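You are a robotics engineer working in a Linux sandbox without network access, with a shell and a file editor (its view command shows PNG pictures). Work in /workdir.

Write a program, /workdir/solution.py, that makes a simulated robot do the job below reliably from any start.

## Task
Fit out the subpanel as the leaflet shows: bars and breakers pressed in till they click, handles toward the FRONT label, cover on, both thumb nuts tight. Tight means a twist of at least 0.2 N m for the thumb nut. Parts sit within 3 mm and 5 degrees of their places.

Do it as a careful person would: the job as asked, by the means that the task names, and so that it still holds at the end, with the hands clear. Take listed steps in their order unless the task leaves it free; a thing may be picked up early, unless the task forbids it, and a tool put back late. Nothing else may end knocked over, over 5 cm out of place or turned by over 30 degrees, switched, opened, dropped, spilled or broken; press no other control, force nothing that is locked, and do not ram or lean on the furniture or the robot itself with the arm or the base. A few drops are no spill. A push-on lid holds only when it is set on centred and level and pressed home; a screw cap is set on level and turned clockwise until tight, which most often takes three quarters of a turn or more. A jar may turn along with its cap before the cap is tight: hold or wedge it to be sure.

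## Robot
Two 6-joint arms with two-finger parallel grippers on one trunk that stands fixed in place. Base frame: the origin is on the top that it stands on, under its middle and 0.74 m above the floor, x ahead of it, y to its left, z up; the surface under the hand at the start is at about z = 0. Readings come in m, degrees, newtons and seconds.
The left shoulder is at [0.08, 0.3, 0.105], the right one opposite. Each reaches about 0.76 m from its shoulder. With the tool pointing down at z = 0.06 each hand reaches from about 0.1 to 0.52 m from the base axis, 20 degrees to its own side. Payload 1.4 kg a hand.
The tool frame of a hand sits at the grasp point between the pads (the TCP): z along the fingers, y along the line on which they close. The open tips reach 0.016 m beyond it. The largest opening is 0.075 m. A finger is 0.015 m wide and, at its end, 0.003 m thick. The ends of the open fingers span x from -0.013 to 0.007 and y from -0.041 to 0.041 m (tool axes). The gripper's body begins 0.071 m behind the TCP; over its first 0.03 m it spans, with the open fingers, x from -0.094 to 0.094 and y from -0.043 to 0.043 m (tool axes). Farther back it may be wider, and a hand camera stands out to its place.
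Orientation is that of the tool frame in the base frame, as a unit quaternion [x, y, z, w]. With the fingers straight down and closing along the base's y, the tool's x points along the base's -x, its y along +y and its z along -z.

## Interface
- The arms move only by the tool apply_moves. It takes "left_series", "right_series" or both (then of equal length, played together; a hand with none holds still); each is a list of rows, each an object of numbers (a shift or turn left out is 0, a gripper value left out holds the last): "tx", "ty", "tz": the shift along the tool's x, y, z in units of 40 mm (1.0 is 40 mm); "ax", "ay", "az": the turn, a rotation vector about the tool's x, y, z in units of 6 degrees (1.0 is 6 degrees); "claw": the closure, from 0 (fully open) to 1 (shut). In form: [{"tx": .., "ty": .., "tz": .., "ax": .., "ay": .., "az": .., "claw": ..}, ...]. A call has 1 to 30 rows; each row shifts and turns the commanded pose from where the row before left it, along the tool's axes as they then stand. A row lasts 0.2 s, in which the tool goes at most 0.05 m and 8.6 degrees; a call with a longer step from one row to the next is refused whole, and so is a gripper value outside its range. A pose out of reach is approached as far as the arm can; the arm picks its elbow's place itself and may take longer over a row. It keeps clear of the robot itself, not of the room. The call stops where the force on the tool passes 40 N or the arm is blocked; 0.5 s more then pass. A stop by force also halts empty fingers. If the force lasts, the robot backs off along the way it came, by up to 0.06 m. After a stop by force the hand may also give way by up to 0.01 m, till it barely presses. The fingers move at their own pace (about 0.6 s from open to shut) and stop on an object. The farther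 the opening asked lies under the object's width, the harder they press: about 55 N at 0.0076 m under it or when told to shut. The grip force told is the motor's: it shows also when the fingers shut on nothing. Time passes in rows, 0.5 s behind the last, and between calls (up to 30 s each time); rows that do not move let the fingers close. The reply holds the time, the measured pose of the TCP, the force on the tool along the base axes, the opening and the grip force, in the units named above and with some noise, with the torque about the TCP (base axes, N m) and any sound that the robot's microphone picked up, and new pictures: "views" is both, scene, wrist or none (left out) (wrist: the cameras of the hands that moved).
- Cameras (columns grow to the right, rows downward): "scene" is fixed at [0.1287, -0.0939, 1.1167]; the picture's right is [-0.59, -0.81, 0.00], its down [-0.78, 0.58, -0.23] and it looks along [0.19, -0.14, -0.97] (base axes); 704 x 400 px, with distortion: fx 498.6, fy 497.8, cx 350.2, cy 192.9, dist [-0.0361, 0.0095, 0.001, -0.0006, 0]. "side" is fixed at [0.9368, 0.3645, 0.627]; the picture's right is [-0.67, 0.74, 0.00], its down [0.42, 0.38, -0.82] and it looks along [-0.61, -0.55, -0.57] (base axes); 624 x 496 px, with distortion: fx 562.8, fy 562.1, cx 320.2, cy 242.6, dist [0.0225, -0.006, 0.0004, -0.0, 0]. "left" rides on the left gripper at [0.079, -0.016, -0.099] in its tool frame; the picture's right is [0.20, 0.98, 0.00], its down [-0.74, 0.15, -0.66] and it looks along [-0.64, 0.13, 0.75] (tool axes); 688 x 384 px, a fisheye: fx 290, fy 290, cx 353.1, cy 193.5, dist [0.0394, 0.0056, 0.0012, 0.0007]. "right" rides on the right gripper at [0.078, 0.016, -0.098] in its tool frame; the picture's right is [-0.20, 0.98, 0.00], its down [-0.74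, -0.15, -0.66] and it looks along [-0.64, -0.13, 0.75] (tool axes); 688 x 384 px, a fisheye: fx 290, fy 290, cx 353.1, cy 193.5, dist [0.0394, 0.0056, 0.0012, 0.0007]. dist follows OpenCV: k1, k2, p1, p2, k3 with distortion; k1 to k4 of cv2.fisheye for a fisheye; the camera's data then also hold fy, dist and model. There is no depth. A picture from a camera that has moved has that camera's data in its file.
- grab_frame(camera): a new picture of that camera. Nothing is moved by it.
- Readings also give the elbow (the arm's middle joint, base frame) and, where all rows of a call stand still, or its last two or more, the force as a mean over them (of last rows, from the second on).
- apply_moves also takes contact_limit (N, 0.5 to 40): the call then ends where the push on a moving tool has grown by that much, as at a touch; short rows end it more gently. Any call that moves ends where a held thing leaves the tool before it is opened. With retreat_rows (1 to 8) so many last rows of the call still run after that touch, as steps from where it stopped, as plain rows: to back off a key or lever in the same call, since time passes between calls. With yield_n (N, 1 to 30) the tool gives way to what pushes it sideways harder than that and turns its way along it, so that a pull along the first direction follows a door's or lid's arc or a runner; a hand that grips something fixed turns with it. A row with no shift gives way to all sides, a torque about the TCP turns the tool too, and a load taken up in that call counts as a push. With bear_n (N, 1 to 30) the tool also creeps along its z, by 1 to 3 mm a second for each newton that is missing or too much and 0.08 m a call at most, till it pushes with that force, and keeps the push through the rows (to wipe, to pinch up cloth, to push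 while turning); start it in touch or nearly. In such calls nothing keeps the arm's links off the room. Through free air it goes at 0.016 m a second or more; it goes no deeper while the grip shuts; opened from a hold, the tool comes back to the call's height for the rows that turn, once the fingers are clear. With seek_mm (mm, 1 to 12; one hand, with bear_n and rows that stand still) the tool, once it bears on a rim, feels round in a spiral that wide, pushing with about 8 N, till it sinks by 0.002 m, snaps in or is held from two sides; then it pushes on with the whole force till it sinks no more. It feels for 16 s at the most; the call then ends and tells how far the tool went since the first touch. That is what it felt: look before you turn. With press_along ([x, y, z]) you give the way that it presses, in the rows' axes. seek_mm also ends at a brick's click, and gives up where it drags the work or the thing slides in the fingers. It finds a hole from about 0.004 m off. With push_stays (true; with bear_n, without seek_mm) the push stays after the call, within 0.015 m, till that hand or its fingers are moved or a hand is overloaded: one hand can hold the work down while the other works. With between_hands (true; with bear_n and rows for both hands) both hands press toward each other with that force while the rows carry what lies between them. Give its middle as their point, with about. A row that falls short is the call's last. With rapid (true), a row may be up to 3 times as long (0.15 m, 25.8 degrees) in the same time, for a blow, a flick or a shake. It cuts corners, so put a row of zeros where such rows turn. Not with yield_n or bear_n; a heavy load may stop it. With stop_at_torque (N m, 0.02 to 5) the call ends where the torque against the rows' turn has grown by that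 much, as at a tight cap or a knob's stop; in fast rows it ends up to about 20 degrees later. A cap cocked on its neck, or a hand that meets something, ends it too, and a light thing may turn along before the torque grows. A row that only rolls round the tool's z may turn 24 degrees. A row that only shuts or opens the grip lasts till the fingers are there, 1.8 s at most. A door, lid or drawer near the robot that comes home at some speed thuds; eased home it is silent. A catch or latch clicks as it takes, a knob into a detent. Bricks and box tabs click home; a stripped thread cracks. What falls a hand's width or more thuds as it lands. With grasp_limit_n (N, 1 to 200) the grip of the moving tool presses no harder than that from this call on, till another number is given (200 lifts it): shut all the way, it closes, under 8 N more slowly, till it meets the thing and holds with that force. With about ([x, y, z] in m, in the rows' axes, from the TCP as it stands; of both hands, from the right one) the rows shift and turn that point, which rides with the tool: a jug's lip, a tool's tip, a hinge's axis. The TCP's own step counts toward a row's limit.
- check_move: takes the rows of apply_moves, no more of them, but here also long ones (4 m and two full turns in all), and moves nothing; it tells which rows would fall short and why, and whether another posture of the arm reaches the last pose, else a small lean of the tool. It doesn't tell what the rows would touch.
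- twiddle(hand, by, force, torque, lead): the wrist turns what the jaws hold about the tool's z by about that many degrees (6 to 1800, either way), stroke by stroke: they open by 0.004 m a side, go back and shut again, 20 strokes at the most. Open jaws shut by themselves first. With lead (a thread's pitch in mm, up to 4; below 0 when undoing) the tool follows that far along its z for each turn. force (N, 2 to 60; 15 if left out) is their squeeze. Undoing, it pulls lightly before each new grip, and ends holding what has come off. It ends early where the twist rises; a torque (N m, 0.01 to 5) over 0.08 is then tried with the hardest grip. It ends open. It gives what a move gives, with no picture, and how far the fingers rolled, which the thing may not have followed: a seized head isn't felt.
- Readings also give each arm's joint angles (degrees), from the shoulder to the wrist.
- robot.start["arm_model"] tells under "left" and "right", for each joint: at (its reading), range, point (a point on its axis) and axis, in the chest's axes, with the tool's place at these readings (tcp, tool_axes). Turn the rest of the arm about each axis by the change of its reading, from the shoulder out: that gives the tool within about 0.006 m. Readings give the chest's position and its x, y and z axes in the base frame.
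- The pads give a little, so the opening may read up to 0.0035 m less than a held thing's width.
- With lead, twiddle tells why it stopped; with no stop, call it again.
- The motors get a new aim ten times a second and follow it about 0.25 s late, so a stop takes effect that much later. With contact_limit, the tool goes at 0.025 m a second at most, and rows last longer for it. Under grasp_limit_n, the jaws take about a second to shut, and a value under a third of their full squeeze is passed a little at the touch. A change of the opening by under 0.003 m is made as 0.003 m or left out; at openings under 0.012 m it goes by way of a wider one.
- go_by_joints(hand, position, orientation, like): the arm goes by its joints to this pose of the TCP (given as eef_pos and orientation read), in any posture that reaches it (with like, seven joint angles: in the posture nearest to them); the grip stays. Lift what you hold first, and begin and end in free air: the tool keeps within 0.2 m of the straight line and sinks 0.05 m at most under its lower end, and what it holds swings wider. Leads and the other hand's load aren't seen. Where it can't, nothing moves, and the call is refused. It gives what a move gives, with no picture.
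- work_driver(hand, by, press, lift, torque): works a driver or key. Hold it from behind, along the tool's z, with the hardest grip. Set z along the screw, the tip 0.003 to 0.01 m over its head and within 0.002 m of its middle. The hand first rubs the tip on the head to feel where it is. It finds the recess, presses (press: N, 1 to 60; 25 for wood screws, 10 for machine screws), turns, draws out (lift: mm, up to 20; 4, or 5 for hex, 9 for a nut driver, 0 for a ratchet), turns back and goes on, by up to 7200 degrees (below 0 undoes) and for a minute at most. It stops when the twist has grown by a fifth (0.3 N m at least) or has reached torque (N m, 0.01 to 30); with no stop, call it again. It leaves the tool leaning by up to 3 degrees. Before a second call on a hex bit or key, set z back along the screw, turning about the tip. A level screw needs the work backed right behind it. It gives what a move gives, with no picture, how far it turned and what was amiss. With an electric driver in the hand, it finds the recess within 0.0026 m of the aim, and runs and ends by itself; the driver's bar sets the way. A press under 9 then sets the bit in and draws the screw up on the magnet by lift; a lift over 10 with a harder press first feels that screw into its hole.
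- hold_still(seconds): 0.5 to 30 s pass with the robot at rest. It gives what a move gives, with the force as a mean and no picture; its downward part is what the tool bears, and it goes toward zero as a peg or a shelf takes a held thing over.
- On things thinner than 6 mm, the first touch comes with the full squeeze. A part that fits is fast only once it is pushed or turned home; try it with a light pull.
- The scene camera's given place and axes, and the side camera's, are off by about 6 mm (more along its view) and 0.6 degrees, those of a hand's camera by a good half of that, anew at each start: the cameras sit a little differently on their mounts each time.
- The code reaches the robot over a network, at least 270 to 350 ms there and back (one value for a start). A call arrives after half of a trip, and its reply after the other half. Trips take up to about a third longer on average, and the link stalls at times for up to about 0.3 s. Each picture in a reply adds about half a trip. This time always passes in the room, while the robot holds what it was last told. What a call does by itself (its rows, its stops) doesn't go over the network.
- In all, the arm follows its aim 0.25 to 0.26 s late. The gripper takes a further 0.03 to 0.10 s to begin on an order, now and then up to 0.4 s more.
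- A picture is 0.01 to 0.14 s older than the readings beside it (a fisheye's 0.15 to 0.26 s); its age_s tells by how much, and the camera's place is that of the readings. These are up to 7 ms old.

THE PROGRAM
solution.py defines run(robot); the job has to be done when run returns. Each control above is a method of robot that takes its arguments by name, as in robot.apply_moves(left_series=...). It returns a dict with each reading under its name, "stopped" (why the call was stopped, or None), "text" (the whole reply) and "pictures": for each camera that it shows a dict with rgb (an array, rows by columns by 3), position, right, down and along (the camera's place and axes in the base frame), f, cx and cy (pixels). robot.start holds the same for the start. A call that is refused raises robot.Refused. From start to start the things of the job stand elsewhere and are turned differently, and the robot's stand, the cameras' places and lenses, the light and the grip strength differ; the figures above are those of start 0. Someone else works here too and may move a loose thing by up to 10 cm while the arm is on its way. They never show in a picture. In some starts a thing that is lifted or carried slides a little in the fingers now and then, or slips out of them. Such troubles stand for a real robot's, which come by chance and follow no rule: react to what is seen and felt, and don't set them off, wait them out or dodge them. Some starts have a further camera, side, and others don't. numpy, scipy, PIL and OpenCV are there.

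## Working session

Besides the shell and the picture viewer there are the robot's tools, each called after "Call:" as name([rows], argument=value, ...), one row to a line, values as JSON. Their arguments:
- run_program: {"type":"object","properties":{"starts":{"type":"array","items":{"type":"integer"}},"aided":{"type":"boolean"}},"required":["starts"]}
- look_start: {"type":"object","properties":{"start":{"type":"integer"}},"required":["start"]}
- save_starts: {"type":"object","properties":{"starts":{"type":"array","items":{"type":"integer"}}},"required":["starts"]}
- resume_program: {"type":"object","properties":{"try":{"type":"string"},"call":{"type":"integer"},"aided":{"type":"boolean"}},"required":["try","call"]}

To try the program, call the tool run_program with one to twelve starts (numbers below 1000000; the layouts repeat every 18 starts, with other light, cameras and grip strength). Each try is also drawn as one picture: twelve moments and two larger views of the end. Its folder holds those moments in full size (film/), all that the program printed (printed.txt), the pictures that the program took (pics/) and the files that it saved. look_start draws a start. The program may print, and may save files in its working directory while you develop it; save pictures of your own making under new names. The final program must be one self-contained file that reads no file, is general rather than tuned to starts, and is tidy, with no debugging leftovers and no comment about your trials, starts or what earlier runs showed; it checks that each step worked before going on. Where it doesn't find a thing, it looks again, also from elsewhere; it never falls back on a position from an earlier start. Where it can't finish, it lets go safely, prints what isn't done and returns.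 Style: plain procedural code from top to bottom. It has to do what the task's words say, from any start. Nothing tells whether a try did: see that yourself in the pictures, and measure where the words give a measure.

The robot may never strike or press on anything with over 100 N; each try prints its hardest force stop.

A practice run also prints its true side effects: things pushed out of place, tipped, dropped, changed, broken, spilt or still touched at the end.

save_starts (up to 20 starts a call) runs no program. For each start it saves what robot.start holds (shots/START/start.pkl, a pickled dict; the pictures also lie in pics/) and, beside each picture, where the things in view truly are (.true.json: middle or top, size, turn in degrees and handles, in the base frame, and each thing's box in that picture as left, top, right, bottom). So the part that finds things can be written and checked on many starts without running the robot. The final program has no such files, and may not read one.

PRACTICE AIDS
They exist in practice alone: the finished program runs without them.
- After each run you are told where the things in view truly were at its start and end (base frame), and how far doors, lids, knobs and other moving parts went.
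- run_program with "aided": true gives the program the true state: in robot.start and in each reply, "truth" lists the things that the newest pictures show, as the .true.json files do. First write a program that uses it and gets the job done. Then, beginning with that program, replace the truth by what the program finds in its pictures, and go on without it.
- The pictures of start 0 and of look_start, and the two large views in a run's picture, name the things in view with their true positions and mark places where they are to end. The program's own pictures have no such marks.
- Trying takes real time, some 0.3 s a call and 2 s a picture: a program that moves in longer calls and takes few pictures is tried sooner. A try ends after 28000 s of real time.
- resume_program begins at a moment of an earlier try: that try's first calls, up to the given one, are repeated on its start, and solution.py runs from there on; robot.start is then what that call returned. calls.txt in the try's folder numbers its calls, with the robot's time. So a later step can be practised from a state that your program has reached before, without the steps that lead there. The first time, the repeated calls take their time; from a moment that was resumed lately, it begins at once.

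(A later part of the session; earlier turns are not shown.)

```bash
cd /workdir && ls src && wc -l src/*.py && cat src/80_handling.py
```

```text
10_geometry.py
20_shapes.py
30_belief.py
40_vision.py
50_room.py
55_motion.py
60_grasps.py
65_finding.py
67_fallen.py
70_survey.py
75_planning.py
80_handling.py
90_main.py
   153 src/10_geometry.py
   125 src/20_shapes.py
   191 src/30_belief.py
   272 src/40_vision.py
   192 src/50_room.py
   176 src/55_motion.py
    68 src/60_grasps.py
   340 src/65_finding.py
   122 src/67_fallen.py
   190 src/70_survey.py
   236 src/75_planning.py
   389 src/80_handling.py
    97 src/90_main.py
  2551 total
# ---------------------------------------------------------------- picking up and setting down

FULL_GRIP = 200


def refute(thing):
    """Give up a thing that is not as it seemed, and be slower to believe in its like at that place."""
    room["refuted"].append((thing["kind"], where(thing)[:2, 3]))
    lose(thing)


def confirm(robot, arm, wanted):
    """Look, and make sure that these things are where they are thought to be."""
    for _ in range(2):
        picture, fits = look(robot, arm, wanted)
        strays = [thing for thing, fit in zip(wanted, fits) if not (fit and fit["good"])]
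        if not strays:
            return picture
    if strays[0] is enclosure():
        room["surveyed"] = False
    elif not is_held(strays[0]) and not strays[0]["seated"]:
        refute(strays[0])
    raise Setback(f"the {strays[0]['kind']} part is not seen where it should be")


def settle_on(robot, arm, goal):
    """Go down the last stretch to a pose. If the arm comes to rest off it, go down again and allow for that."""
    aim = goal
    for tries in range(3):
        glide(robot, arm, aim, 0.006, load=UNLOADED)
        miss = (where(arm) - goal)[:3, 3]
        if norm(miss) > 0.012:
            break
        if norm(miss / (0.0035, 0.0035, 0.0035 if miss[Z] < 0 else 0.002)) < 1 + tries / 2:
            return
        aim = shift(*-0.8 * miss) @ aim
        if norm(miss[:2]) > 0.0025 or miss[Z] < 0:
            hover(robot, arm, aim, 0.012)
    raise Setback("the fingers did not get round the part")


def close_on(robot, arm, part, grasp):
    """Shut the fingers on a part, which centres it between them, and check by their opening that they have it."""
    send(robot, arm, [], claw=1.0, still=2, grasp_limit_n=FULL_GRIP)
    if not -0.005 < arm["width"] - grasp["width"] < 0.004:
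        refute(part)
        raise Setback(f"the fingers did not close on the {part['kind']} part as they should")
    twist = to_twist(inv(where(arm) @ PINCH) @ where(part) @ grasp["pose"] @ PINCH)
    pose = PINCH @ from_twist(twist * (1, 0, 1, not is_thin(grasp), 1, 0)) @ inv(grasp["pose"] @ PINCH)
    part["taken from"] = where(part)
    part.pop("fell at", None)
    roll = 0.7 if part["kind"] in BARS else 1.5 + abs(np.degrees(twist[3])) / 3
    reset_frame(part, arm, pose, about_tcp(pose, 1.5, 0.4, 1.5, roll, 2, 0.4))
    arm.update(holds=part, grasp=grasp, latched=False)


def open_up(robot, arm, gap, parent=None):
    """Let go; the part then rests on the table, or in its parent."""
    part, arm["holds"] = arm["holds"], None
    reset_frame(part, parent, inv(where(parent)) @ where(part), spread(1.5, 1.5, 1.5, 1.5, 1.5, 1.5))
    send(robot, arm, [], claw=claw_for(arm["width"] + gap), still=2, grasp_limit_n=FULL_GRIP)


def lookalikes(part):
    """A bar's or a nut's pose, and then the others in which it would look much the same from afar."""
    pose, middle = where(part), shift(*part["shape"]["middle"])
    poses = pose @ middle @ spin(X, np.arange(0, 360, 180 if part["kind"] == "nut" else 90)) @ inv(middle)
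    poses = poses @ spin(Z, 180 * (poses[:, Z, Y] < -0.7))
    if part["kind"] == "nut":
        stances = np.r_[STANCES["nut"][:2], spin(Z, np.arange(0, 360, 20)) @ STANCES["nut"][2]]
        poses = np.r_[poses, shift(*(pose @ middle)[:2, 3]) @ stances]
    lowest = transform(poses, part["shape"]["points"])[..., Z].min(1)
    return shift(z=lowest[0] - lowest) @ poses


def truer_pose(picture, camera, part):
    """A pose of a bar or a nut that the picture bears out clearly better than the one believed; or None."""
    poses, evidence = lookalikes(part), []
    for pose in poses:
        prior = on_table(pose, 2.5, 0.01 if is_round(part["kind"], pose) else 4) + spread(1.5, 1.5, 1.5, 0.7, 0.7, 0.7)
        fit = fit_pose(picture, scenery(camera, [part]), part, inv(where(camera)) @ pose, prior)
        evidence.append(fit["count"] * (fit["support"] - 0.45) if fit else 0)
    evidence[0] += max(8, 0.22 * evidence[0])
    return poses[np.argmax(evidence)] if np.argmax(evidence) else None


def recognise(picture, camera, part):
    """Make sure, from close by, of a breaker's colour and the way its handle points, and of which side is up.

    A bar on end shows too little for that. At every third try the fingers are left to tell.
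    """
    kind, pose = part["kind"], None
    on_end = kind in BARS and abs(where(part)[Z, X]) > 0.9
    if kind in PAINT:
        kind, turn = identify(compare(picture, camera, [part]), kind, relative(part, camera)[0])
        pose = where(part) @ spin(Z, turn) if (kind, turn) != (part["kind"], 0) else None
    elif kind != "cover" and not on_end and len(part["failures"]) % 3:
        pose = truer_pose(picture, camera, part)
    if pose is not None:
        part.update(kind=kind, shape=SHAPES[kind])
        reset_frame(part, None, pose, on_table(pose, 3, 0.01 if is_round(kind, pose) else 5) + part["fallen"] * TUMBLED)
        raise Setback(f"the {kind} part is not of the colour, or not the way round, that it seemed")


def pick(robot, plan):
    """Fetch a part as planned, looking at it from above, from near by and in the fingers."""
    arm, part, grasp = plan["arm"], plan["part"], plan["grasp"]
    part["failures"].append((arm["hand"], grasp["number"]))
    turn_frame(part, plan["side"])
    take_turn(robot, arm)
    goal = where(part) @ plan["approach"]
    clear = -headroom(widen(height_map(), 0.012), goal[None], hand_points(arm["hand"], grasp["opening"]))[0] + 0.012
    travel(robot, arm, goal, max(clear, 0.045), claw=claw_for(grasp["opening"]), grasp_limit_n=FULL_GRIP)
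    recognise(confirm(robot, arm, [part]), cameras[arm["hand"]], part)
    aside = where(part)[:3, Z] * (0.01, 0.01, 0) * (not part["fallen"])  # clear of the shoulders of a part that lies
    aside -= goal[:3, Y] * (aside @ goal[:3, Y])
    for rise in (0.04, 0.018, 0.018, 0.018)[int(clear < 0.06):]:
        hover(robot, arm, shift(*aside) @ where(part) @ plan["approach"], rise)
        confirm(robot, arm, [part])
        if rise < 0.02 and norm((where(arm) - where(part) @ plan["approach"])[:2, 3] - aside[:2]) < 0.005:
            break
    settle_on(robot, arm, where(part) @ plan["approach"])
    close_on(robot, arm, part, grasp)
    lift(robot, arm, 0.03)
    look(robot, arm, [part])
    part.update(failures=[], fallen=False)


def hover(robot, arm, goal, rise):
    """Move the tool straight to so much above a pose."""
    joints = raised(arm, goal, rise)
    if joints is None:
        raise Setback("a pose is out of reach")
    move(robot, arm, joints, 0.012)


def rest_on_table(part):
    """Take it that a part which was let go has settled into the stance nearest to its pose."""
    pose = where(part)
    stance = max(STANCES[part["kind"]], key=lambda s: s[Z, :3] @ pose[Z, :3])
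    pose = levelled(pose, stance)
    reset_frame(part, None, pose, on_table(pose, 2, 0.01 if is_round(part["kind"], pose) else 3))


def set_down(robot, arm, pose):
    """Set the held part on the table in this pose and check that it stays so."""
    part = arm["holds"]
    room["shunned"].append(pose[:2, 3])
    travel(robot, arm, pose @ inv(part["pose"]), 0.025)
    look(robot, arm, [part])
    glide(robot, arm, shift(z=0.006) @ pose @ inv(part["pose"]), 0.008)
    glide(robot, arm, pose @ inv(part["pose"]), 0.004, load=2.5 * DOWNWARD)
    move(robot, arm, arm["joints"], load=UNLOADED)
    open_up(robot, arm, 0.018)
    rest_on_table(part)
    lift(robot, arm, 0.04)
    room["shunned"].pop()
    confirm(robot, arm, [part])


# ---------------------------------------------------------------- fitting the parts in

def tool_for(arm, pose):
    """The tool's pose, or poses, that give the held part this pose in the enclosure."""
    return where(enclosure()) @ pose @ inv(arm["holds"]["pose"])


def offset_from(part, pose):
    """The twist from a pose in the enclosure to a part, in the enclosure's axes."""
    at = shift(*pose[:3, 3])
    return to_twist(inv(where(enclosure()) @ at) @ where(part) @ inv(pose) @ at)


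def line_up(robot, arm, pose, rises, tolerance, slant=(0, 0)):
    """Bring the held part down over a pose in the enclosure, looking at both at each of these heights."""
    part = arm["holds"]
    stations = [shift(*np.multiply(slant, rise - rises[-1]), rise) for rise in rises]
    travel(robot, arm, tool_for(arm, shift(z=-rises[0]) @ stations[0] @ pose), rises[0])
    confirm(robot, arm, [part, enclosure()])
    for higher, station in zip(stations, stations[1:]):
        back = station + (higher - station) * min(1, 0.012 / (higher - station)[Z, 3])
        for tries in range(4):
            if tries:
                glide(robot, arm, tool_for(arm, back @ pose), 0.008)
            goal = tool_for(arm, station @ pose)
            glide(robot, arm, goal, 0.005, contact_limit=22)
            if (where(arm) - goal)[Z, 3] > 0.007 or apart(where(arm), goal)[0] > 0.015:
                raise Setback(f"something is in the way of the {part['kind']} part")
            confirm(robot, arm, [part, enclosure()])
            miss = offset_from(part, station @ pose)
            if norm(miss[:2]) + part["shape"]["radius"] * abs(miss[5]) / 2 < tolerance * (1 + tries / 3):
                break


def bear_on(robot, arm, poses, force, point=(0, 0, 0), step=0.005):
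    """Take the held part through poses in the enclosure while a point of it pushes with a force along its axes."""
    poses = np.reshape(poses, (-1, 4, 4))
    tools, base = tool_for(arm, poses), where(enclosure())
    force = np.tile(base[:3, :3] @ force, (len(poses), 1))
    levers = transform(base @ poses, [point])[:, 0] - tools[:, :3, 3]
    return move(robot, arm, joints_for(arm, tools), step, load=np.c_[force, np.cross(levers, force)], still=1)


def press_home(robot, arm, tool, forces):
    """Push down at a pose of the tool, harder and harder, till a click is heard."""
    for force in forces:
        if arm["latched"] or move(robot, arm, joints_for(arm, tool), 0.006, load=force * DOWNWARD, still=1)["stopped"]:
            break
    move(robot, arm, joints_for(arm, tool), 0.008, load=3 * DOWNWARD)


def fit_breaker(robot, arm, goal):
    """Set a breaker on its blade, then press on its shoulders: fingers that still held it could lever it off again."""
    part, pose = arm["holds"], goal["pose"]
    line_up(robot, arm, goal["aside"] @ pose, (0.075, 0.06, 0.02), 0.0014)
    glide(robot, arm, tool_for(arm, goal["aside"] @ pose), 0.004, load=UNLOADED)
    for force in (4, 9, 14):
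        bear_on(robot, arm, pose, (0, 0, -force))
        if offset_from(part, pose)[Z] < 0.0025:
            break
    else:
        raise Setback(f"the {part['kind']} breaker does not go onto its blade")
    bear_on(robot, arm, pose, (0, 0, -1))
    flip = 180 * (part["pose"][Y, Y] < 0)
    open_up(robot, arm, 0.008, enclosure())
    tool = where(enclosure()) @ pose @ shift(z=0.04 + FINGERTIP) @ spin(Z, flip) @ DOWN
    glide(robot, arm, tool, 0.004, load=UNLOADED)
    press_home(robot, arm, tool, (14, 22, 29, 36, 42, 48))


def fit_bar(robot, arm, goal):
    """The pockets leave no play, so one corner goes in first, is slid against their walls, and the rest follows."""
    pitch, roll, corner = BAR_PITCH, BAR_ROLL, transform(goal["turn"], BAR_CORNER * goal["corner"])
    line_up(robot, arm, tipped(goal, pitch, roll, (0.0035, 0.003, 0)), (0.04, 0.02, 0.009), 0.0015)
    glide(robot, arm, tool_for(arm, tipped(goal, pitch, roll, (0.0035, 0.003, 0.0015))), 0.004, load=UNLOADED)
    stages = [([tipped(goal, pitch, roll, (0, 0.003, 0.002))], (4, 0, 1), corner),
              ([tipped(goal, pitch, roll, (0, 0.001, 0.001))], (2, 3.5, 3), corner),
              ([tipped(goal, pitch * k / 3, roll, (0, 0.001, 0.001)) for k in (2, 1)], (4, 2, 1.5), corner),
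              ([tipped(goal, 0, roll, (0, 0.001, 0.001), yaw) for yaw in (0, 1, -0.5, 1, 0)], (4, 2, 3), corner / 2),
              ([tipped(goal, 0, roll * k / 3) for k in (3, 2, 1, 0)], (1.5, 1.5, 6), (0, 0, 0))]
    for poses, force, point in stages:
        bear_on(robot, arm, poses, force * (goal["corner"] - (0, 0, 1)), point)
    press_home(robot, arm, tool_for(arm, goal["pose"]), (10, 16, 24))
    if not arm["latched"]:
        raise Setback(f"the {arm['holds']['kind']} bar did not click in")
    open_up(robot, arm, 0.009, enclosure())


def slant_past_shoulder(arm, pose):
    """How far the held part's way down to a pose must slant, for each unit of height, to miss the arm's shoulder."""
    points = transform(where(enclosure()) @ pose, part_points(arm["holds"]["shape"])) - shoulder(arm["hand"])
    nearest = min(points[:, :2], key=norm)
    return nearest / norm(nearest) @ where(enclosure())[:2, :2] * np.clip((0.085 - norm(nearest)) / 0.04, 0, 0.8)


def fit_cover(robot, arm, goal):
    """Lower the cover over the studs and the breakers' noses, rocking it a little so that it doesn't jam."""
    part, pose = arm["holds"], goal["aside"] @ goal["pose"]
    line_up(robot, arm, pose, (0.05, 0.036, 0.02), 0.001, slant_past_shoulder(arm, pose))
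    glide(robot, arm, tool_for(arm, shift(z=0.008) @ pose), 0.004, load=UNLOADED)
    rocking = [shift(z=0.004) @ pose @ spin(X, a) @ spin(Y, b / 2) @ spin(Z, (a + b) / 3) for a, b in circle(2, 6)]
    bear_on(robot, arm, [*rocking, *rocking, goal["pose"]], (0, 0, -3))
    if offset_from(part, goal["pose"])[Z] > 0.006:
        raise Setback("the cover does not go over its studs")
    move(robot, arm, arm["joints"], load=UNLOADED)
    open_up(robot, arm, 0.013, enclosure())
    reset_frame(part, enclosure(), goal["pose"], spread(1, 1, 1, 0.5, 0.3, 0.3))


def joined(shape, part, pose):
    """A shape with a part built into it."""
    return assemble(shape["solids"] + [solid(1000 * transform(pose, s["points"]), s["colour"]) for s in part["solids"]])


def fit_in(robot, arm, goal):
    """Put the held part into its seat, let go, and look whether it sits there."""
    part, seat, pose = arm["holds"], goal["seat"], goal["pose"]
    {"cover": fit_cover, "brass": fit_bar, "silver": fit_bar}.get(seat["kind"], fit_breaker)(robot, arm, goal)
    lift(robot, arm, 0.04)
    look(robot, arm, [part, enclosure()])
    miss = offset_from(part, pose)
    astray = max(norm(miss[:3]) / 0.003, part["shape"]["radius"] * norm(miss[3:]) / 0.004) > 1
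    if astray if seat["kind"] == "cover" else not arm["latched"]:
        raise Setback(f"the {part['kind']} part does not sit in its place")
    SHAPES["enclosure"] = joined(SHAPES["enclosure"], part["shape"], pose)
    seat.update(part=part, done=True)
    part["seated"] = True
    if seat["kind"] != "cover":
        enclosure()["shape"] = SHAPES["enclosure"]
        things[:] = [thing for thing in things if thing is not part]


# ---------------------------------------------------------------- the thumb nuts

NUT_GRASP = GRASPS["nut"][0]
NUT_PERCH = 0.0065  # how high over its seat a nut rests before its thread has taken


def around_stud(arm, seat, start, end):
    """Joint readings that roll the fingers round a nut, clockwise from above, between two angles of the last joint."""
    axis = where(enclosure()) @ shift(*seat["pose"][:2, 3], seat["part"]["pose"][Z, 3])
    joints = joints_for(arm, axis @ spin(Z, np.arange(360.0, -360, -4)) @ NUT_GRASP["pose"])
    within = room_in_joints(joints) > 1
    if not within.any():
        raise Setback("a nut is out of reach")
    first = np.where(within, np.abs(joints[:, 5] - start), np.inf)[:90].argmin()
    return joints[first:first + max(np.argmax((joints[first:, 5] > end) | ~within[first:]), 1)]


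def has_taken(robot, arm, perched):
    """Give the held nut a first turn on its stud, and try with a light pull whether its thread has taken."""
    bear_on(robot, arm, perched @ spin(Z, -np.arange(0.0, 121, 5)), (0, 0, -5), step=0.03)
    bear_on(robot, arm, shift(z=0.004) @ perched @ spin(Z, -120), (0, 0, 3))
    return offset_from(arm["holds"], perched)[Z] < 0.003


def start_nut(robot, arm, goal):
    """Set the held nut on its stud. Where it comes down on the stud's tip, tap around till it sinks lower."""
    nut, seat, pose = arm["holds"], goal["seat"], goal["pose"]
    line_up(robot, arm, pose, (0.045, 0.028, 0.016), 0.001)
    tip = np.inf
    for aside in [(0, 0), *circle(0.0013, 5), *circle(0.0024, 7)]:
        perched = shift(*aside, NUT_PERCH) @ pose
        if tip < np.inf:
            lift(robot, arm, 0.006)
            glide(robot, arm, tool_for(arm, shift(z=0.014) @ perched), 0.02)
        glide(robot, arm, tool_for(arm, shift(z=-0.001) @ perched), 0.004, load=UNLOADED)
        bear_on(robot, arm, perched, (0, 0, -4))
        height = offset_from(nut, pose)[Z]
        if height < tip - 0.002:
            if has_taken(robot, arm, perched):
                break
            tip = height
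    else:
        raise Setback("the nut did not take on its stud")
    height = offset_from(nut, pose)[Z]
    move(robot, arm, arm["joints"], load=UNLOADED)
    open_up(robot, arm, 0.012, enclosure())
    reset_frame(nut, enclosure(), seat["pose"] @ shift(z=height), spread(0.3, 0.3, 1, 0.3, 0.3, 0.01))
    nut["seated"], seat["part"] = True, nut


def return_to_nut(robot, seat):
    """Bring the open fingers of the better placed arm round a nut that is on its stud. Returns that arm."""
    nut = seat["part"]
    arm = min(arms.values(), key=lambda a: abs(norm(where(nut)[:2, 3] - shoulder(a["hand"])[:2]) - 0.27))
    take_turn(robot, arm)
    for rise in (0.04, 0.018):
        goal = tool_at(arm, around_stud(arm, seat, 0, 0)[0])
        travel(robot, arm, goal, rise, claw=claw_for(0.04), grasp_limit_n=FULL_GRIP)
        confirm(robot, arm, [nut, enclosure()])
    settle_on(robot, arm, tool_at(arm, around_stud(arm, seat, 0, 0)[0]))
    return arm


def twist_tight(robot, arm, stroke):
    """Go through a stroke in small steps, and tell whether the twist has grown to well over what counts as tight."""
    twists = [0.0]
    for joints in stroke:
        reply = move(robot, arm, joints, 0.01, load=2 * DOWNWARD, still=2)
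        twists.append(reply[arm["hand"] + "_wrist_torque"][Z])
        if min(twists[-2:]) > 0.42 or min(twists[-5:]) > 0.3:
            return True
    return False


def tighten(robot, arm, seat):
    """Run a nut down its stud with a light grip, stroke by stroke; once it resists, twist it on with a hard one."""
    nut, resists = seat["part"], False
    for _ in range(30):
        move(robot, arm, around_stud(arm, seat, -100, arm["joints"][5])[::-1], 0.03)
        loosen(nut, spread(0.1, 0.1, 0.8, 0.1, 0.1, 0.01))
        confirm(robot, arm, [nut])
        stroke = around_stud(arm, seat, -100, 90)
        send(robot, arm, [], claw=1.0, still=1, grasp_limit_n=FULL_GRIP if resists else 12)
        if resists:
            seat["done"] = twist_tight(robot, arm, stroke[1:13]) and offset_from(nut, seat["pose"])[Z] < 0.002
            resists = False
        else:
            resists = bool(move(robot, arm, stroke, 0.03, load=2 * DOWNWARD, stop_at_torque=0.12)["stopped"])
        if resists or seat["done"]:
            move(robot, arm, arm["joints"], load=UNLOADED)
        send(robot, arm, [], claw=claw_for(0.037), still=2, grasp_limit_n=FULL_GRIP)
        if seat["done"]:
            lift(robot, arm, 0.03)
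            return
    raise Setback("a nut does not get tight")
```

```bash
cd /workdir && cat src/90_main.py src/75_planning.py
```

```text
# ---------------------------------------------------------------- the job

PATIENCE = 24  # moves in a row that may pass without a part getting into its seat


def next_plan():
    """A plan for a part that has fallen onto others, for one that is due, or for one that stands in its way."""
    fallen = [part for part in loose_parts() if part["fallen"]]
    due = [part for part in loose_parts() if is_due(part)]
    others = [part for part in loose_parts() if not is_due(part) and part["kind"] != "cover"]
    near = [part for part in others if any(apart(where(part), where(d))[0] < 0.11 for d in due)]
    return choose_plan(fallen) or makeshift_plan(fallen) or choose_plan(due) or choose_plan(near) or makeshift_plan(due)


def deliver(robot, arm):
    """Take the held part to its seat, or set it down so that it is easier to fetch for that."""
    goal = choose_goal(arm)
    if not goal["seat"]:
        set_down(robot, arm, goal["pose"])
        return
    tries = len(goal["seat"]["failures"])
    goal["aside"] = shift(*circle(0.001 * (tries > 1), 7)[3 * tries % 7])  # in case the camera keeps erring one way
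    goal["seat"]["failures"].append((arm["hand"], grasp_in_use(arm)["number"]))
    if goal["seat"]["kind"] == "nut":
        start_nut(robot, arm, goal)
        tighten(robot, arm, goal["seat"])
    else:
        fit_in(robot, arm, goal)


def advance(robot):
    """Do the next thing that the job needs."""
    if not room["surveyed"] or not enclosure():
        survey(robot)
    if not enclosure():
        raise Setback("the enclosure is not found")
    loose_nuts = [seat for seat in seats if seat["part"] and not seat["done"]]
    if loose_nuts:
        tighten(robot, return_to_nut(robot, loose_nuts[0]), loose_nuts[0])
        return
    if not any(arm["holds"] for arm in arms.values()):
        plan = next_plan()
        if plan is None:
            for part in filter(is_due, loose_parts()):
                refute(part)
            room["surveyed"] = False
            raise Setback("no part that is due is found within reach")
        pick(robot, plan)
    deliver(robot, next(arm for arm in arms.values() if arm["holds"]))


def draw_back(robot):
    """Get the hands clear of whatever they were working on."""
    for arm in arms.values():
        if not is_parked(arm):
            move(robot, arm, arm["joints"], load=UNLOADED)
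            if not arm["holds"]:
                send(robot, arm, [], claw=claw_for(arm["width"] + 0.012), still=2, grasp_limit_n=FULL_GRIP)
            lift(robot, arm, max(0.02, 0.13 - where(arm)[Z, 3]))
            if arm["holds"]:
                look(robot, arm, [arm["holds"]])


def attempt(robot, action, *arguments):
    """Carry out an action and tell whether it went through."""
    try:
        action(robot, *arguments)
    except (Setback, ValueError, robot.Refused) as trouble:
        print("Setback:", trouble)
        return False
    return True


def work(robot):
    idle = 0
    while idle < PATIENCE and not all(seat["done"] for seat in seats):
        done = sum(seat["done"] for seat in seats)
        if not attempt(robot, advance):
            attempt(robot, draw_back)
        idle = 0 if sum(seat["done"] for seat in seats) > done else idle + 1


def run(robot):
    set_up(robot.start)
    seats[:] = list_seats()
    room["fixed"] = np.full(MAP_SIZE, UNSEEN_HEIGHT, np.float32)
    for hand, arm in arms.items():
        sight(robot.start["pictures"][hand], cameras[hand], arm)
    work(robot)
    for arm in arms.values():
        if arm["holds"]:
            attempt(robot, set_down, arm, arm["holds"]["taken from"])
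        attempt(robot, park, arm)
    undone = [seat["kind"] for seat in seats if not seat["done"]]
    print("Not done: " + ", ".join(undone) if undone else "The subpanel is fitted out.")


# ---------------------------------------------------------------- planning
# A part goes to its seat at once where one grasp suits both ends. Else it is first set down, turned,
# tipped up or nearer, as often as it takes.

BAR_CORNER = np.array([0.04, 0.0049, 0.0])
BAR_PITCH, BAR_ROLL = 7, 20
SKEWS = np.array([0.0, -6, 6, -12, 12, -18, 18])
PINCH = shift(z=0.011)  # where the fingertips bear, in the tool frame
STOP_COST = 1.2
PLAYS = (0.008, 0.012, 0.017)  # how much wider than a part the fingers may open where there is little room


def is_due(part):
    """Whether a part belongs to the leaflet's first unfinished step."""
    step = min(seat["step"] for seat in seats if not seat["done"])
    return any(seat["kind"] == part["kind"] and seat["step"] == step for seat in seats)


def tipped(goal, pitch, roll, inset=(0, 0, 0), yaw=0.0):
    """A bar's pose in the enclosure, tipped about its leading corner, which lies so far inside and over its place."""
    signs = goal["corner"]
    corner = BAR_CORNER * signs
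    return (goal["seat"]["pose"] @ shift(*corner + np.multiply(inset, (0, 0, 1) - signs))
            @ spin(Z, yaw * signs[X] * signs[Y]) @ spin(Y, pitch * signs[X]) @ spin(X, -roll * signs[Y])
            @ shift(*-corner) @ goal["turn"])


def way_in(goal):
    """Poses in the enclosure through which a part has to pass."""
    pose, kind = goal["pose"], goal["seat"]["kind"]
    if kind in BARS:
        return [pose, *(tipped(goal, BAR_PITCH, BAR_ROLL, (0.003, 0.003, rise)) for rise in (0, 0.02))]
    if kind == "nut":
        return [shift(z=0.025) @ pose, pose @ spin(Z, -120)]
    return [pose, shift(z=0.06 if kind in PAINT else 0.03) @ pose]


def seat_goals(part):
    """The open seats for a part, each with every turn in which it may sit there.

    A bar may go in with either end first; the signs of its leading corner say which. That corner faces the breakers.
    """
    turns = {"nut": range(0, 360, 30), "brass": (0, 180), "silver": (0, 180)}.get(part["kind"], (0,))
    if part["kind"] == "cover":
        turns = (180 * ((inv(where(enclosure())) @ where(part))[X, X] < 0),)
    return [{"seat": seat, "turn": spin(Z, turn), "pose": seat["pose"] @ spin(Z, turn),
             "corner": np.array([end, -np.sign(seat["pose"][Y, 3]), 0.0])}
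            for seat in seats if seat["kind"] == part["kind"] and not seat["part"]
            for turn in turns for end in ((1, -1) if part["kind"] in BARS else (1,))]


def resting_places(part):
    """Poses in which a part could be set down: on free spots among places where things have been seen to stand."""
    ground = np.array(room["ground"] + [shoulder(hand)[:2] for hand in SIDE])
    table = widen(draw_blocks([np.c_[ground, np.ones(len(ground))]]), 0.03) > 0
    clearance = cv2.distanceTransform((table & (height_map(part) == 0)).astype(np.uint8), cv2.DIST_L2, 5) * CELL
    spots = places_around((0.33, 0), (0.2, 0.7), 0.01)
    reach = np.min([norm(spots - shoulder(hand)[:2], axis=1) for hand in SIDE], 0)
    merits = np.minimum(clearance[cells(spots)], 0.09) - norm(spots - where(part)[:2, 3], axis=1) / 20
    merits[(clearance[cells(spots)] < part["shape"]["radius"] + 0.008) | (reach < 0.15) | (reach > 0.45)] = -1
    for other in loose_parts():
        merits[(norm(spots - where(other)[:2, 3], axis=1) < 0.13) & is_due(other) & (not is_due(part))] = -1
    for spot in room["shunned"]:
        merits[norm(spots - spot, axis=1) < 0.04] = -1
    chosen = []
    while len(chosen) < 30 and merits.max() > -1:
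        chosen.append(spots[merits.argmax()])
        merits[norm(spots - chosen[-1], axis=1) < 0.045] = -1
    return np.array([shift(*spot) @ spin(Z, yaw) @ stance for spot in chosen for yaw in range(0, 360, 20)
                     for stance in STANCES[part["kind"]]]).reshape(-1, 4, 4)


def obstacles(part):
    """Height maps with ever wider margins, each with the cost of cutting into it."""
    heights = height_map(part)
    maps = [(widen(heights, margin), price) for margin, price in ((0.003, np.inf), (0.007, 0.8), (0.014, 0.3))]
    return maps + [(widen(heights * (heights > 0.2), 0.04), 2.0)]


def tool_costs(arm, poses, points, maps, elbow_room=0.015):
    """What it costs to have the hand at these poses: more where it is cramped, infinite where it can't be."""
    costs = np.where(np.abs(poses[:, Z, Y]) < 0.35, np.arccos(np.clip(-poses[:, Z, Z], -1, 1)) / 2, np.inf)
    costs[poses[:, Z, 3] + (poses[:, Z, :3] @ points.T).min(1) < 0.001] = np.inf
    fine = np.flatnonzero(np.isfinite(costs))
    if len(fine):
        joints = joints_for(arm, poses[fine])
        spare = room_in_joints(joints)
        costs[fine] += np.where(spare > 1.5, 0.008 * np.maximum(12 - spare, 0) ** 2, np.inf)
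        fine, joints = fine[spare > 1.5], joints[spare > 1.5]
        spare = self_clearance(arm, joints, points) - elbow_room
        costs[fine] += np.where(spare > 0, 70 * np.maximum(0.02 - spare, 0), np.inf)
        for heights, price in maps:
            gaps = np.minimum(headroom(heights, poses[fine], points), arm_headroom(arm, joints, heights))
            costs[fine[gaps < 0.001]] += price
    return costs


def table_costs(arm, grasp, poses, maps):
    """What it costs to take up or set down a part at each of these poses with a grasp."""
    tools, points = poses @ grasp["pose"], hand_points(arm["hand"], grasp["opening"])
    return tool_costs(arm, tools.reshape(-1, 4, 4), points, maps).reshape(tools.shape[:-2])


def seat_costs(arm, grasp, goals, maps):
    """What it costs to put a part into each of these seats with a grasp."""
    if not grasp["final"] or not goals:
        return np.full(len(goals), np.inf)
    poses = where(enclosure()) @ np.array([way_in(goal) for goal in goals])
    points = hand_points(arm["hand"], grasp["width"])
    costs = tool_costs(arm, poses.reshape(-1, 4, 4) @ grasp["pose"], points[points[:, Z] < -0.03], maps, -0.005)
    reach = norm(poses[:, 0, :2, 3] - shoulder(arm["hand"])[:2], axis=1)
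    tried = [penalty(goal["seat"], arm, grasp) for goal in goals]
    return costs.reshape(len(goals), -1).max(1) + 2 * np.abs(reach - 0.25) + tried + 1.5 * grasp["steep"]


def penalty(subject, arm, grasp):
    """What speaks against an arm and a grasp, where they have failed with this part or seat before."""
    return sum(0.3 + 0.6 * (number == grasp["number"]) for hand, number in subject["failures"] if hand == arm["hand"])


def skewed(grasp):
    """The grasp, and the same with the fingers leaning sideways, which reaches farther."""
    return grasp["pose"] @ PINCH @ spin(X, SKEWS) @ shift(z=-np.abs(SKEWS) * 1e-4) @ inv(PINCH)


def is_thin(grasp):
    """Whether shutting the fingers rolls a part into line with them."""
    return grasp["width"] < 0.02


def leaning(part, poses, lean):
    """Poses on the table in which a part is tipped by so much, and drops back when it is let go."""
    poses = poses @ shift(*part["shape"]["middle"]) @ spin(Y, lean) @ shift(*-part["shape"]["middle"])
    return shift(z=-transform(poses, part["shape"]["points"])[..., Z].min(-1)) @ poses


def prospects(part, maps, at_once):
    """What is left to do with a part: from each way of holding it, with or without a stop, and from each stop.

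    The hand can't turn a nut by a whole quarter on the table, so a nut may be let go a little short of its stance.
    """
    goals = seat_goals(part)
    ways = [(arm, grasp) for arm in arms.values() for grasp in GRASPS[part["kind"]] if grasp["final"] or not at_once]
    places = np.zeros((0, 4, 4)) if at_once else resting_places(part)
    leans = np.array([0, -15, 15] if part["kind"] == "nut" else [0])
    stops = np.concatenate([leaning(part, places, lean) for lean in leans])
    resting = np.array([table_costs(arm, grasp, stops, maps) for arm, grasp in ways])
    onward = seating = np.array([seat_costs(arm, grasp, goals, maps).min(initial=np.inf) for arm, grasp in ways])
    for _ in range(4):
        from_places = (resting[:, :len(places)] + onward[:, None]).min(0)
        from_stops = (STOP_COST + from_places + np.abs(leans)[:, None] / 30).ravel()
        stopping = (resting + from_stops).min(1, initial=np.inf)
        onward = np.minimum(seating, stopping)
    return {"ways": ways, "seating": seating, "stopping": stopping, "stops": stops, "from stops": from_stops}


def plan_for(part, at_once):
    """The cheapest way to begin with a part: the arm, the grasp, how the fingers lean and, for a nut, the side."""
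    maps = obstacles(part)
    ahead = prospects(part, maps, at_once)
    sides = spin(Z, np.arange(0.0, 360, 15 if part["kind"] == "nut" else 360))
    totals = []
    for (arm, grasp), seating, stopping in zip(ahead["ways"], ahead["seating"], ahead["stopping"]):
        straight = (is_thin(grasp) | (np.abs(SKEWS) < 10)) & is_due(part)
        taking = table_costs(arm, {**grasp, "pose": skewed(grasp)}, where(part) @ sides[:, None], maps)
        totals.append(taking + np.abs(SKEWS) / 12 + 2 * penalty(part, arm, grasp) + 0.3 * is_parked(arm)
                      + np.where(straight, min(seating, stopping), stopping))
    way, side, skew = np.unravel_index(np.argmin(totals), np.shape(totals))
    arm, grasp = ahead["ways"][way]
    return {"cost": np.min(totals), "part": part, "arm": arm, "grasp": grasp, "approach": skewed(grasp)[skew],
            "side": sides[side]}


def makeshifts(part, arm, grasp, play, maps, random):
    """Ways to begin with a part, by a grasp that is shifted, leaned and narrowed at random, that all but fit."""
    shape, grasp = part["shape"], {**grasp, "opening": min(grasp["width"] + play, 0.075)}
    changes = random.normal(size=(4, 200)) * random.random(200)
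    x, z, tilt, skew = changes * np.c_[[shape["radius"] / 2, shape["radius"] / 3, 20, 35 if is_thin(grasp) else 12]]
    pinches = grasp["pose"] @ PINCH @ shift(x, 0, z) @ spin(Y, tilt)
    hold = depths_inside(shape, transform(pinches, np.outer((-1, 1), (0, grasp["width"] / 2 - 0.003, 0)))).min(1)
    poses, points = pinches @ spin(X, skew) @ inv(PINCH), hand_points(arm["hand"], grasp["opening"])
    tools = where(part) @ poses
    costs = tool_costs(arm, tools, points, maps[3:]) + penalty(part, arm, grasp) + norm(changes, axis=0) / 2
    for k in np.flatnonzero(np.isfinite(costs) & (hold > -0.001)):
        gap, wide_gap = (min(headroom(heights, tools[k, None], points)[0], 0.002) for heights, _ in maps[:2])
        clear = -depths_inside(shape, transform(poses[k], points)).max()
        if clear > 0.004 and gap > -0.004:
            comfort = 400 * min(hold[k], 0.003) + 500 * gap + 100 * max(wide_gap, -0.015) + 300 * min(clear, 0.008)
            yield {"cost": costs[k] - comfort, "part": part, "arm": arm, "grasp": grasp, "approach": poses[k],
                   "side": np.eye(4)}


def makeshift_plan(parts):
    """The plan for one of these parts where they are so hemmed in that no proper grasp fits; or None."""
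    plans = []
    for part in parts:
        random, maps = np.random.default_rng(len(part["failures"]) + len(room["refuted"])), obstacles(part)
        ahead, maps = prospects(part, maps, at_once=False), [(height_map(part), 0.0), *maps]
        for ((arm, grasp), stopping), play in itertools.product(zip(ahead["ways"], ahead["stopping"]), PLAYS):
            if np.isfinite(stopping):
                plans += [{**plan, "cost": plan["cost"] + stopping / 4}
                          for plan in makeshifts(part, arm, grasp, play, maps, random)]
    return min(plans, key=lambda plan: plan["cost"], default=None)


def choose_plan(parts):
    """The plan to follow next for one of these parts; None if no hand can get at any of them."""
    for at_once, limit in ((True, STOP_COST + 0.3), (False, np.inf)):
        best = min((plan_for(part, at_once) for part in parts), key=lambda plan: plan["cost"], default=None)
        if best and best["cost"] < limit:
            return best
    return None


def grasp_in_use(arm):
    """The grasp as the part truly lies in the fingers; it is final only if it is close to one that is."""
    pose = inv(arm["holds"]["pose"])
    misses = [np.hypot(*np.divide(apart(pose, grasp["pose"]), (0.008, 14))) for grasp in GRASPS[arm["holds"]["kind"]]]
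    nearest = GRASPS[arm["holds"]["kind"]][np.argmin(misses)]
    return {**nearest, "pose": pose, "final": nearest["final"] and min(misses) < 1}


def choose_goal(arm):
    """Where to take the held part: a seat with its turn, or else a pose on the table."""
    part, grasp = arm["holds"], grasp_in_use(arm)
    goals, maps = seat_goals(part) if is_due(part) else [], obstacles(part)
    costs = seat_costs(arm, grasp, goals, maps)
    if costs.min(initial=np.inf) > STOP_COST:
        ahead = prospects(part, maps, at_once=False)
        goals += [{"seat": None, "pose": stop} for stop in ahead["stops"]]
        costs = np.r_[costs, table_costs(arm, grasp, ahead["stops"], maps) + np.minimum(ahead["from stops"], 50)]
    if np.isfinite(costs.min(initial=np.inf)):
        return goals[costs.argmin()]
    return {"seat": None, "pose": part["taken from"]}
```

```bash
cd /workdir && cat src/55_motion.py; tail -3 /tmp/a.txt /tmp/b.txt; ls -la exp/si1*; ps aux | grep python | head
```

```text
# ---------------------------------------------------------------- moving

UNLOADED = np.zeros(6)
DOWNWARD = np.array([0, 0, -1.0, 0, 0, 0])


class Setback(Exception):
    """A step did not go as planned."""


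def claw_for(width):
    return float(np.clip(1 - width / 0.075, 0, 1))


def keep_above(place, radius):
    """Leave room for a stray part around a place till the table has been surveyed again."""
    room.update(fixed=np.maximum(room["fixed"], draw_blocks([pillar(place, radius, 0.1)])), surveyed=False)


def lose(thing):
    """Give up a thing's place."""
    keep_above(where(thing)[:2, 3], 0.13 + thing["shape"]["radius"])
    for other in things:
        other["lost"] |= other is thing or other["parent"] is thing
    for arm in arms.values():
        if arm["holds"] is thing:
            arm["holds"], thing["fell at"] = None, where(thing)[:2, 3]
            reset_frame(thing, None, where(thing), MODEL_ERROR)


def last_place(thing):
    """Where a lost thing left the fingers or, if it didn't, where it was last thought to be."""
    return thing.get("fell at", where(thing)[:2, 3])


def follow(arm, reply):
    """Take in a reply. Where the robot has dropped the pose that it was told, aim on from where it stands."""
    take_readings(reply)
    if reply["stopped"]:
        arm.update(aim=read_tool(reply, arm["hand"]), adrift=True)
    elif "out of reach" in reply["text"]:
        arm.update(aim=forward(arm["hand"], arm["joints"] + arm["sag"]), adrift=True)
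    for sound in re.findall("snap|click|pop", " ".join(re.findall("heard:.*", reply["text"]))):
        arm["latched"] = sound != "pop"
    if arm["holds"] and arm["width"] < 0.5 * arm["grasp"]["width"]:
        lose(arm["holds"])
        raise Setback("a part has slipped out of the fingers")


def send(robot, arm, aims, claw=None, still=0, **options):
    """Command the tool through these poses, one row each. Returns the last reply."""
    rows = []
    for aim in [*aims, *[aims[-1] if len(aims) else arm["aim"]] * still]:
        twist = to_twist(inv(arm["aim"]) @ aim)
        rows.append(dict(zip(("tx", "ty", "tz", "ax", "ay", "az"),
                             map(float, np.r_[twist[:3] / 0.04, np.degrees(twist[3:]) / 6]))))
        arm["aim"] = aim
    if claw is not None:
        rows[0]["claw"] = claw
    while rows:
        now, rows = rows[:30], rows[30:]
        reply = robot.apply_moves(**{arm["hand"] + "_series": now}, **options)
        follow(arm, reply)
        if reply["stopped"] or "out of reach" in reply["text"]:
            break
    return reply


def paced(arm, commands, step):
    """Poses for joint commands, spaced evenly by at most a step a row and eased at both ends."""
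    start = inverse(arm["hand"], arm["aim"])
    path = np.r_[[start if np.isfinite(start).all() else arm["joints"]], commands]
    path = np.concatenate([path[:1]] + [np.linspace(a, b, int(np.abs(b - a).max() / 3) + 2)[1:]
                                        for a, b in zip(path, path[1:])])
    poses = forward(arm["hand"], path)
    moves = np.array([apart(a, b) for a, b in zip(poses, poses[1:])])
    length = np.r_[0, np.cumsum(np.maximum(moves[:, 0] / step, moves[:, 1] / min(7.5, 400 * step)) + 1e-9)]
    strides = np.r_[0.5, np.ones(int(length[-1])), 0.5, 0.2]
    marks = np.cumsum(strides) / strides.sum() * length[-1]
    return forward(arm["hand"], np.array([np.interp(marks, length, angles) for angles in path.T]).T)


def move(robot, arm, way, step=0.035, load=None, **options):
    """Take the joints through these readings, making up for their sag and friction.

    With load (force and torque about the TCP in base axes, one or one for each reading) the tool bears on what
    it touches. Without, it is in free air, and how far it falls short is remembered as sag.
    """
    way = np.atleast_2d(way)
    if not np.isfinite(way).all():
        raise Setback("a pose is out of reach")
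    heading = np.clip(np.diff(np.r_[[arm["joints"]], way], axis=0) / 0.04, -1, 1)
    commands = way + arm["sag"] + STICTION * heading
    if load is not None:
        commands = commands + load @ jacobian(arm["hand"], way[-1]) / STIFFNESS
    commands = np.clip(commands, JOINT_LOW + (0, 0, 15, 0, 0, 0) + 0.3, JOINT_HIGH - 0.3)
    reply = send(robot, arm, paced(arm, commands, step), **options)
    if load is None:
        if reply["stopped"]:
            raise Setback("the arm was stopped on its way: " + str(reply["stopped"]))
        miss = commands[-1] - STICTION * heading[-1] - arm["sag"] - arm["joints"]
        arm["sag"] = np.clip(arm["sag"] + miss * np.abs(heading[-1]) * (np.abs(miss).max() < 5), -5, 5)
        arm["adrift"] |= np.abs(miss).max() > 2.5
    return reply


def glide(robot, arm, goal, step=0.012, **options):
    """Move the tool straight to a pose."""
    way = joints_for(arm, between(where(arm), goal))
    if room_in_joints(way[-1]) < -2:
        raise Setback("a pose is out of reach")
    return move(robot, arm, way[np.isfinite(way).all(1)], step, **options)


def lift(robot, arm, rise, **options):
    """Raise the tool straight up, leaning it only as far as the joints demand."""
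    here = where(arm)
    way = [raised(arm, here, height) for height in np.linspace(0, rise, int(rise / 0.012) + 2)[1:]]
    return move(robot, arm, [joints for joints in way if joints is not None] or arm["joints"], 0.015, **options)


def realign(robot, arm):
    """Tell an arm in free air its aim outright, since a stop leaves that aim known only roughly."""
    aim = arm["aim"]
    try:
        reply = robot.go_by_joints(hand=arm["hand"], position=aim[:3, 3].tolist(), like=list(arm["told"]),
                                   orientation=Rotation.from_matrix(aim[:3, :3]).as_quat().tolist())
    except robot.Refused:
        return
    arm["adrift"] = False
    follow(arm, reply)
    arm["sag"] = np.clip(np.nan_to_num(inverse(arm["hand"], aim) - arm["joints"]), -2, 2)


def travel(robot, arm, goal, rise=0.0, **options):
    """Take the tool to a pose, or to so much above it, by a way that is clear of everything."""
    if arm["adrift"]:
        realign(robot, arm)
    way = find_way(arm, goal, rise)
    if way is None:
        raise Setback("no clear way was found")
    move(robot, arm, way, **options)
    if apart(where(arm), tool_at(arm, way[-1]))[0] > 0.04:
        raise Setback("the arm did not get to where it was sent")


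def slack_of(thing):
    """How far a thing may have slid, in the fingers or on what it rests on, since it was last seen."""
    if is_held(thing):
        return about_tcp(thing["pose"], 3, 0.3, 3, 0.3 if thing["kind"] in BARS else 1, 6, 1)
    turn = 0.01 if is_round(thing["kind"], where(thing)) else 0.25 / thing["shape"]["radius"]
    return on_table(where(thing), 4, turn) + spread(1, 1, 1.5, turn / 4, turn / 4, 0.01)


def is_central(thing, camera):
    """Whether a thing lies well within a hand camera's view."""
    x, y, z = transform(relative(thing, camera)[0], thing["shape"]["middle"])
    return abs(x) < 1.3 * z + thing["shape"]["radius"] / 3 and abs(y) < 0.6 * z + thing["shape"]["radius"] / 3


def look(robot, arm, wanted=()):
    """Take a picture with the hand's camera and learn from all that it shows. Returns it and the wanted fits."""
    picture = send(robot, arm, [], still=1, views="wrist")["pictures"][arm["hand"]]
    camera = cameras[arm["hand"]]
    if not arm["holds"] and arm["width"] > 0.01:
        sight(picture, camera, arm)
    fits = [sight(picture, camera, thing, slack_of(thing)) for thing in wanted]
    fits = [fit if not fit or fit["good"] else sight(picture, camera, thing, 12 * slack_of(thing))
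            for thing, fit in zip(wanted, fits)]
    others = [t for t in things if not t["lost"] and not any(t is w for w in wanted) and is_central(t, camera)]
    others.sort(key=lambda t: norm(relative(t, camera)[0][:3, 3]) / t["shape"]["radius"])
    for thing in others[:4 - len(wanted)]:
        sight(picture, camera, thing)
    return picture, fits


-rw-r--r-- 1 agent agent  2172 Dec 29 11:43 exp/si1.py
-rw-r--r-- 1 agent agent 42101 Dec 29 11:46 exp/si1a.pkl
-rw-r--r-- 1 agent agent 42103 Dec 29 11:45 exp/si1b.pkl
agent    15837  0.0  0.0   4320  2640 ?        S    11:46   0:00 grep pythontail: option used in invalid context -- 3
```

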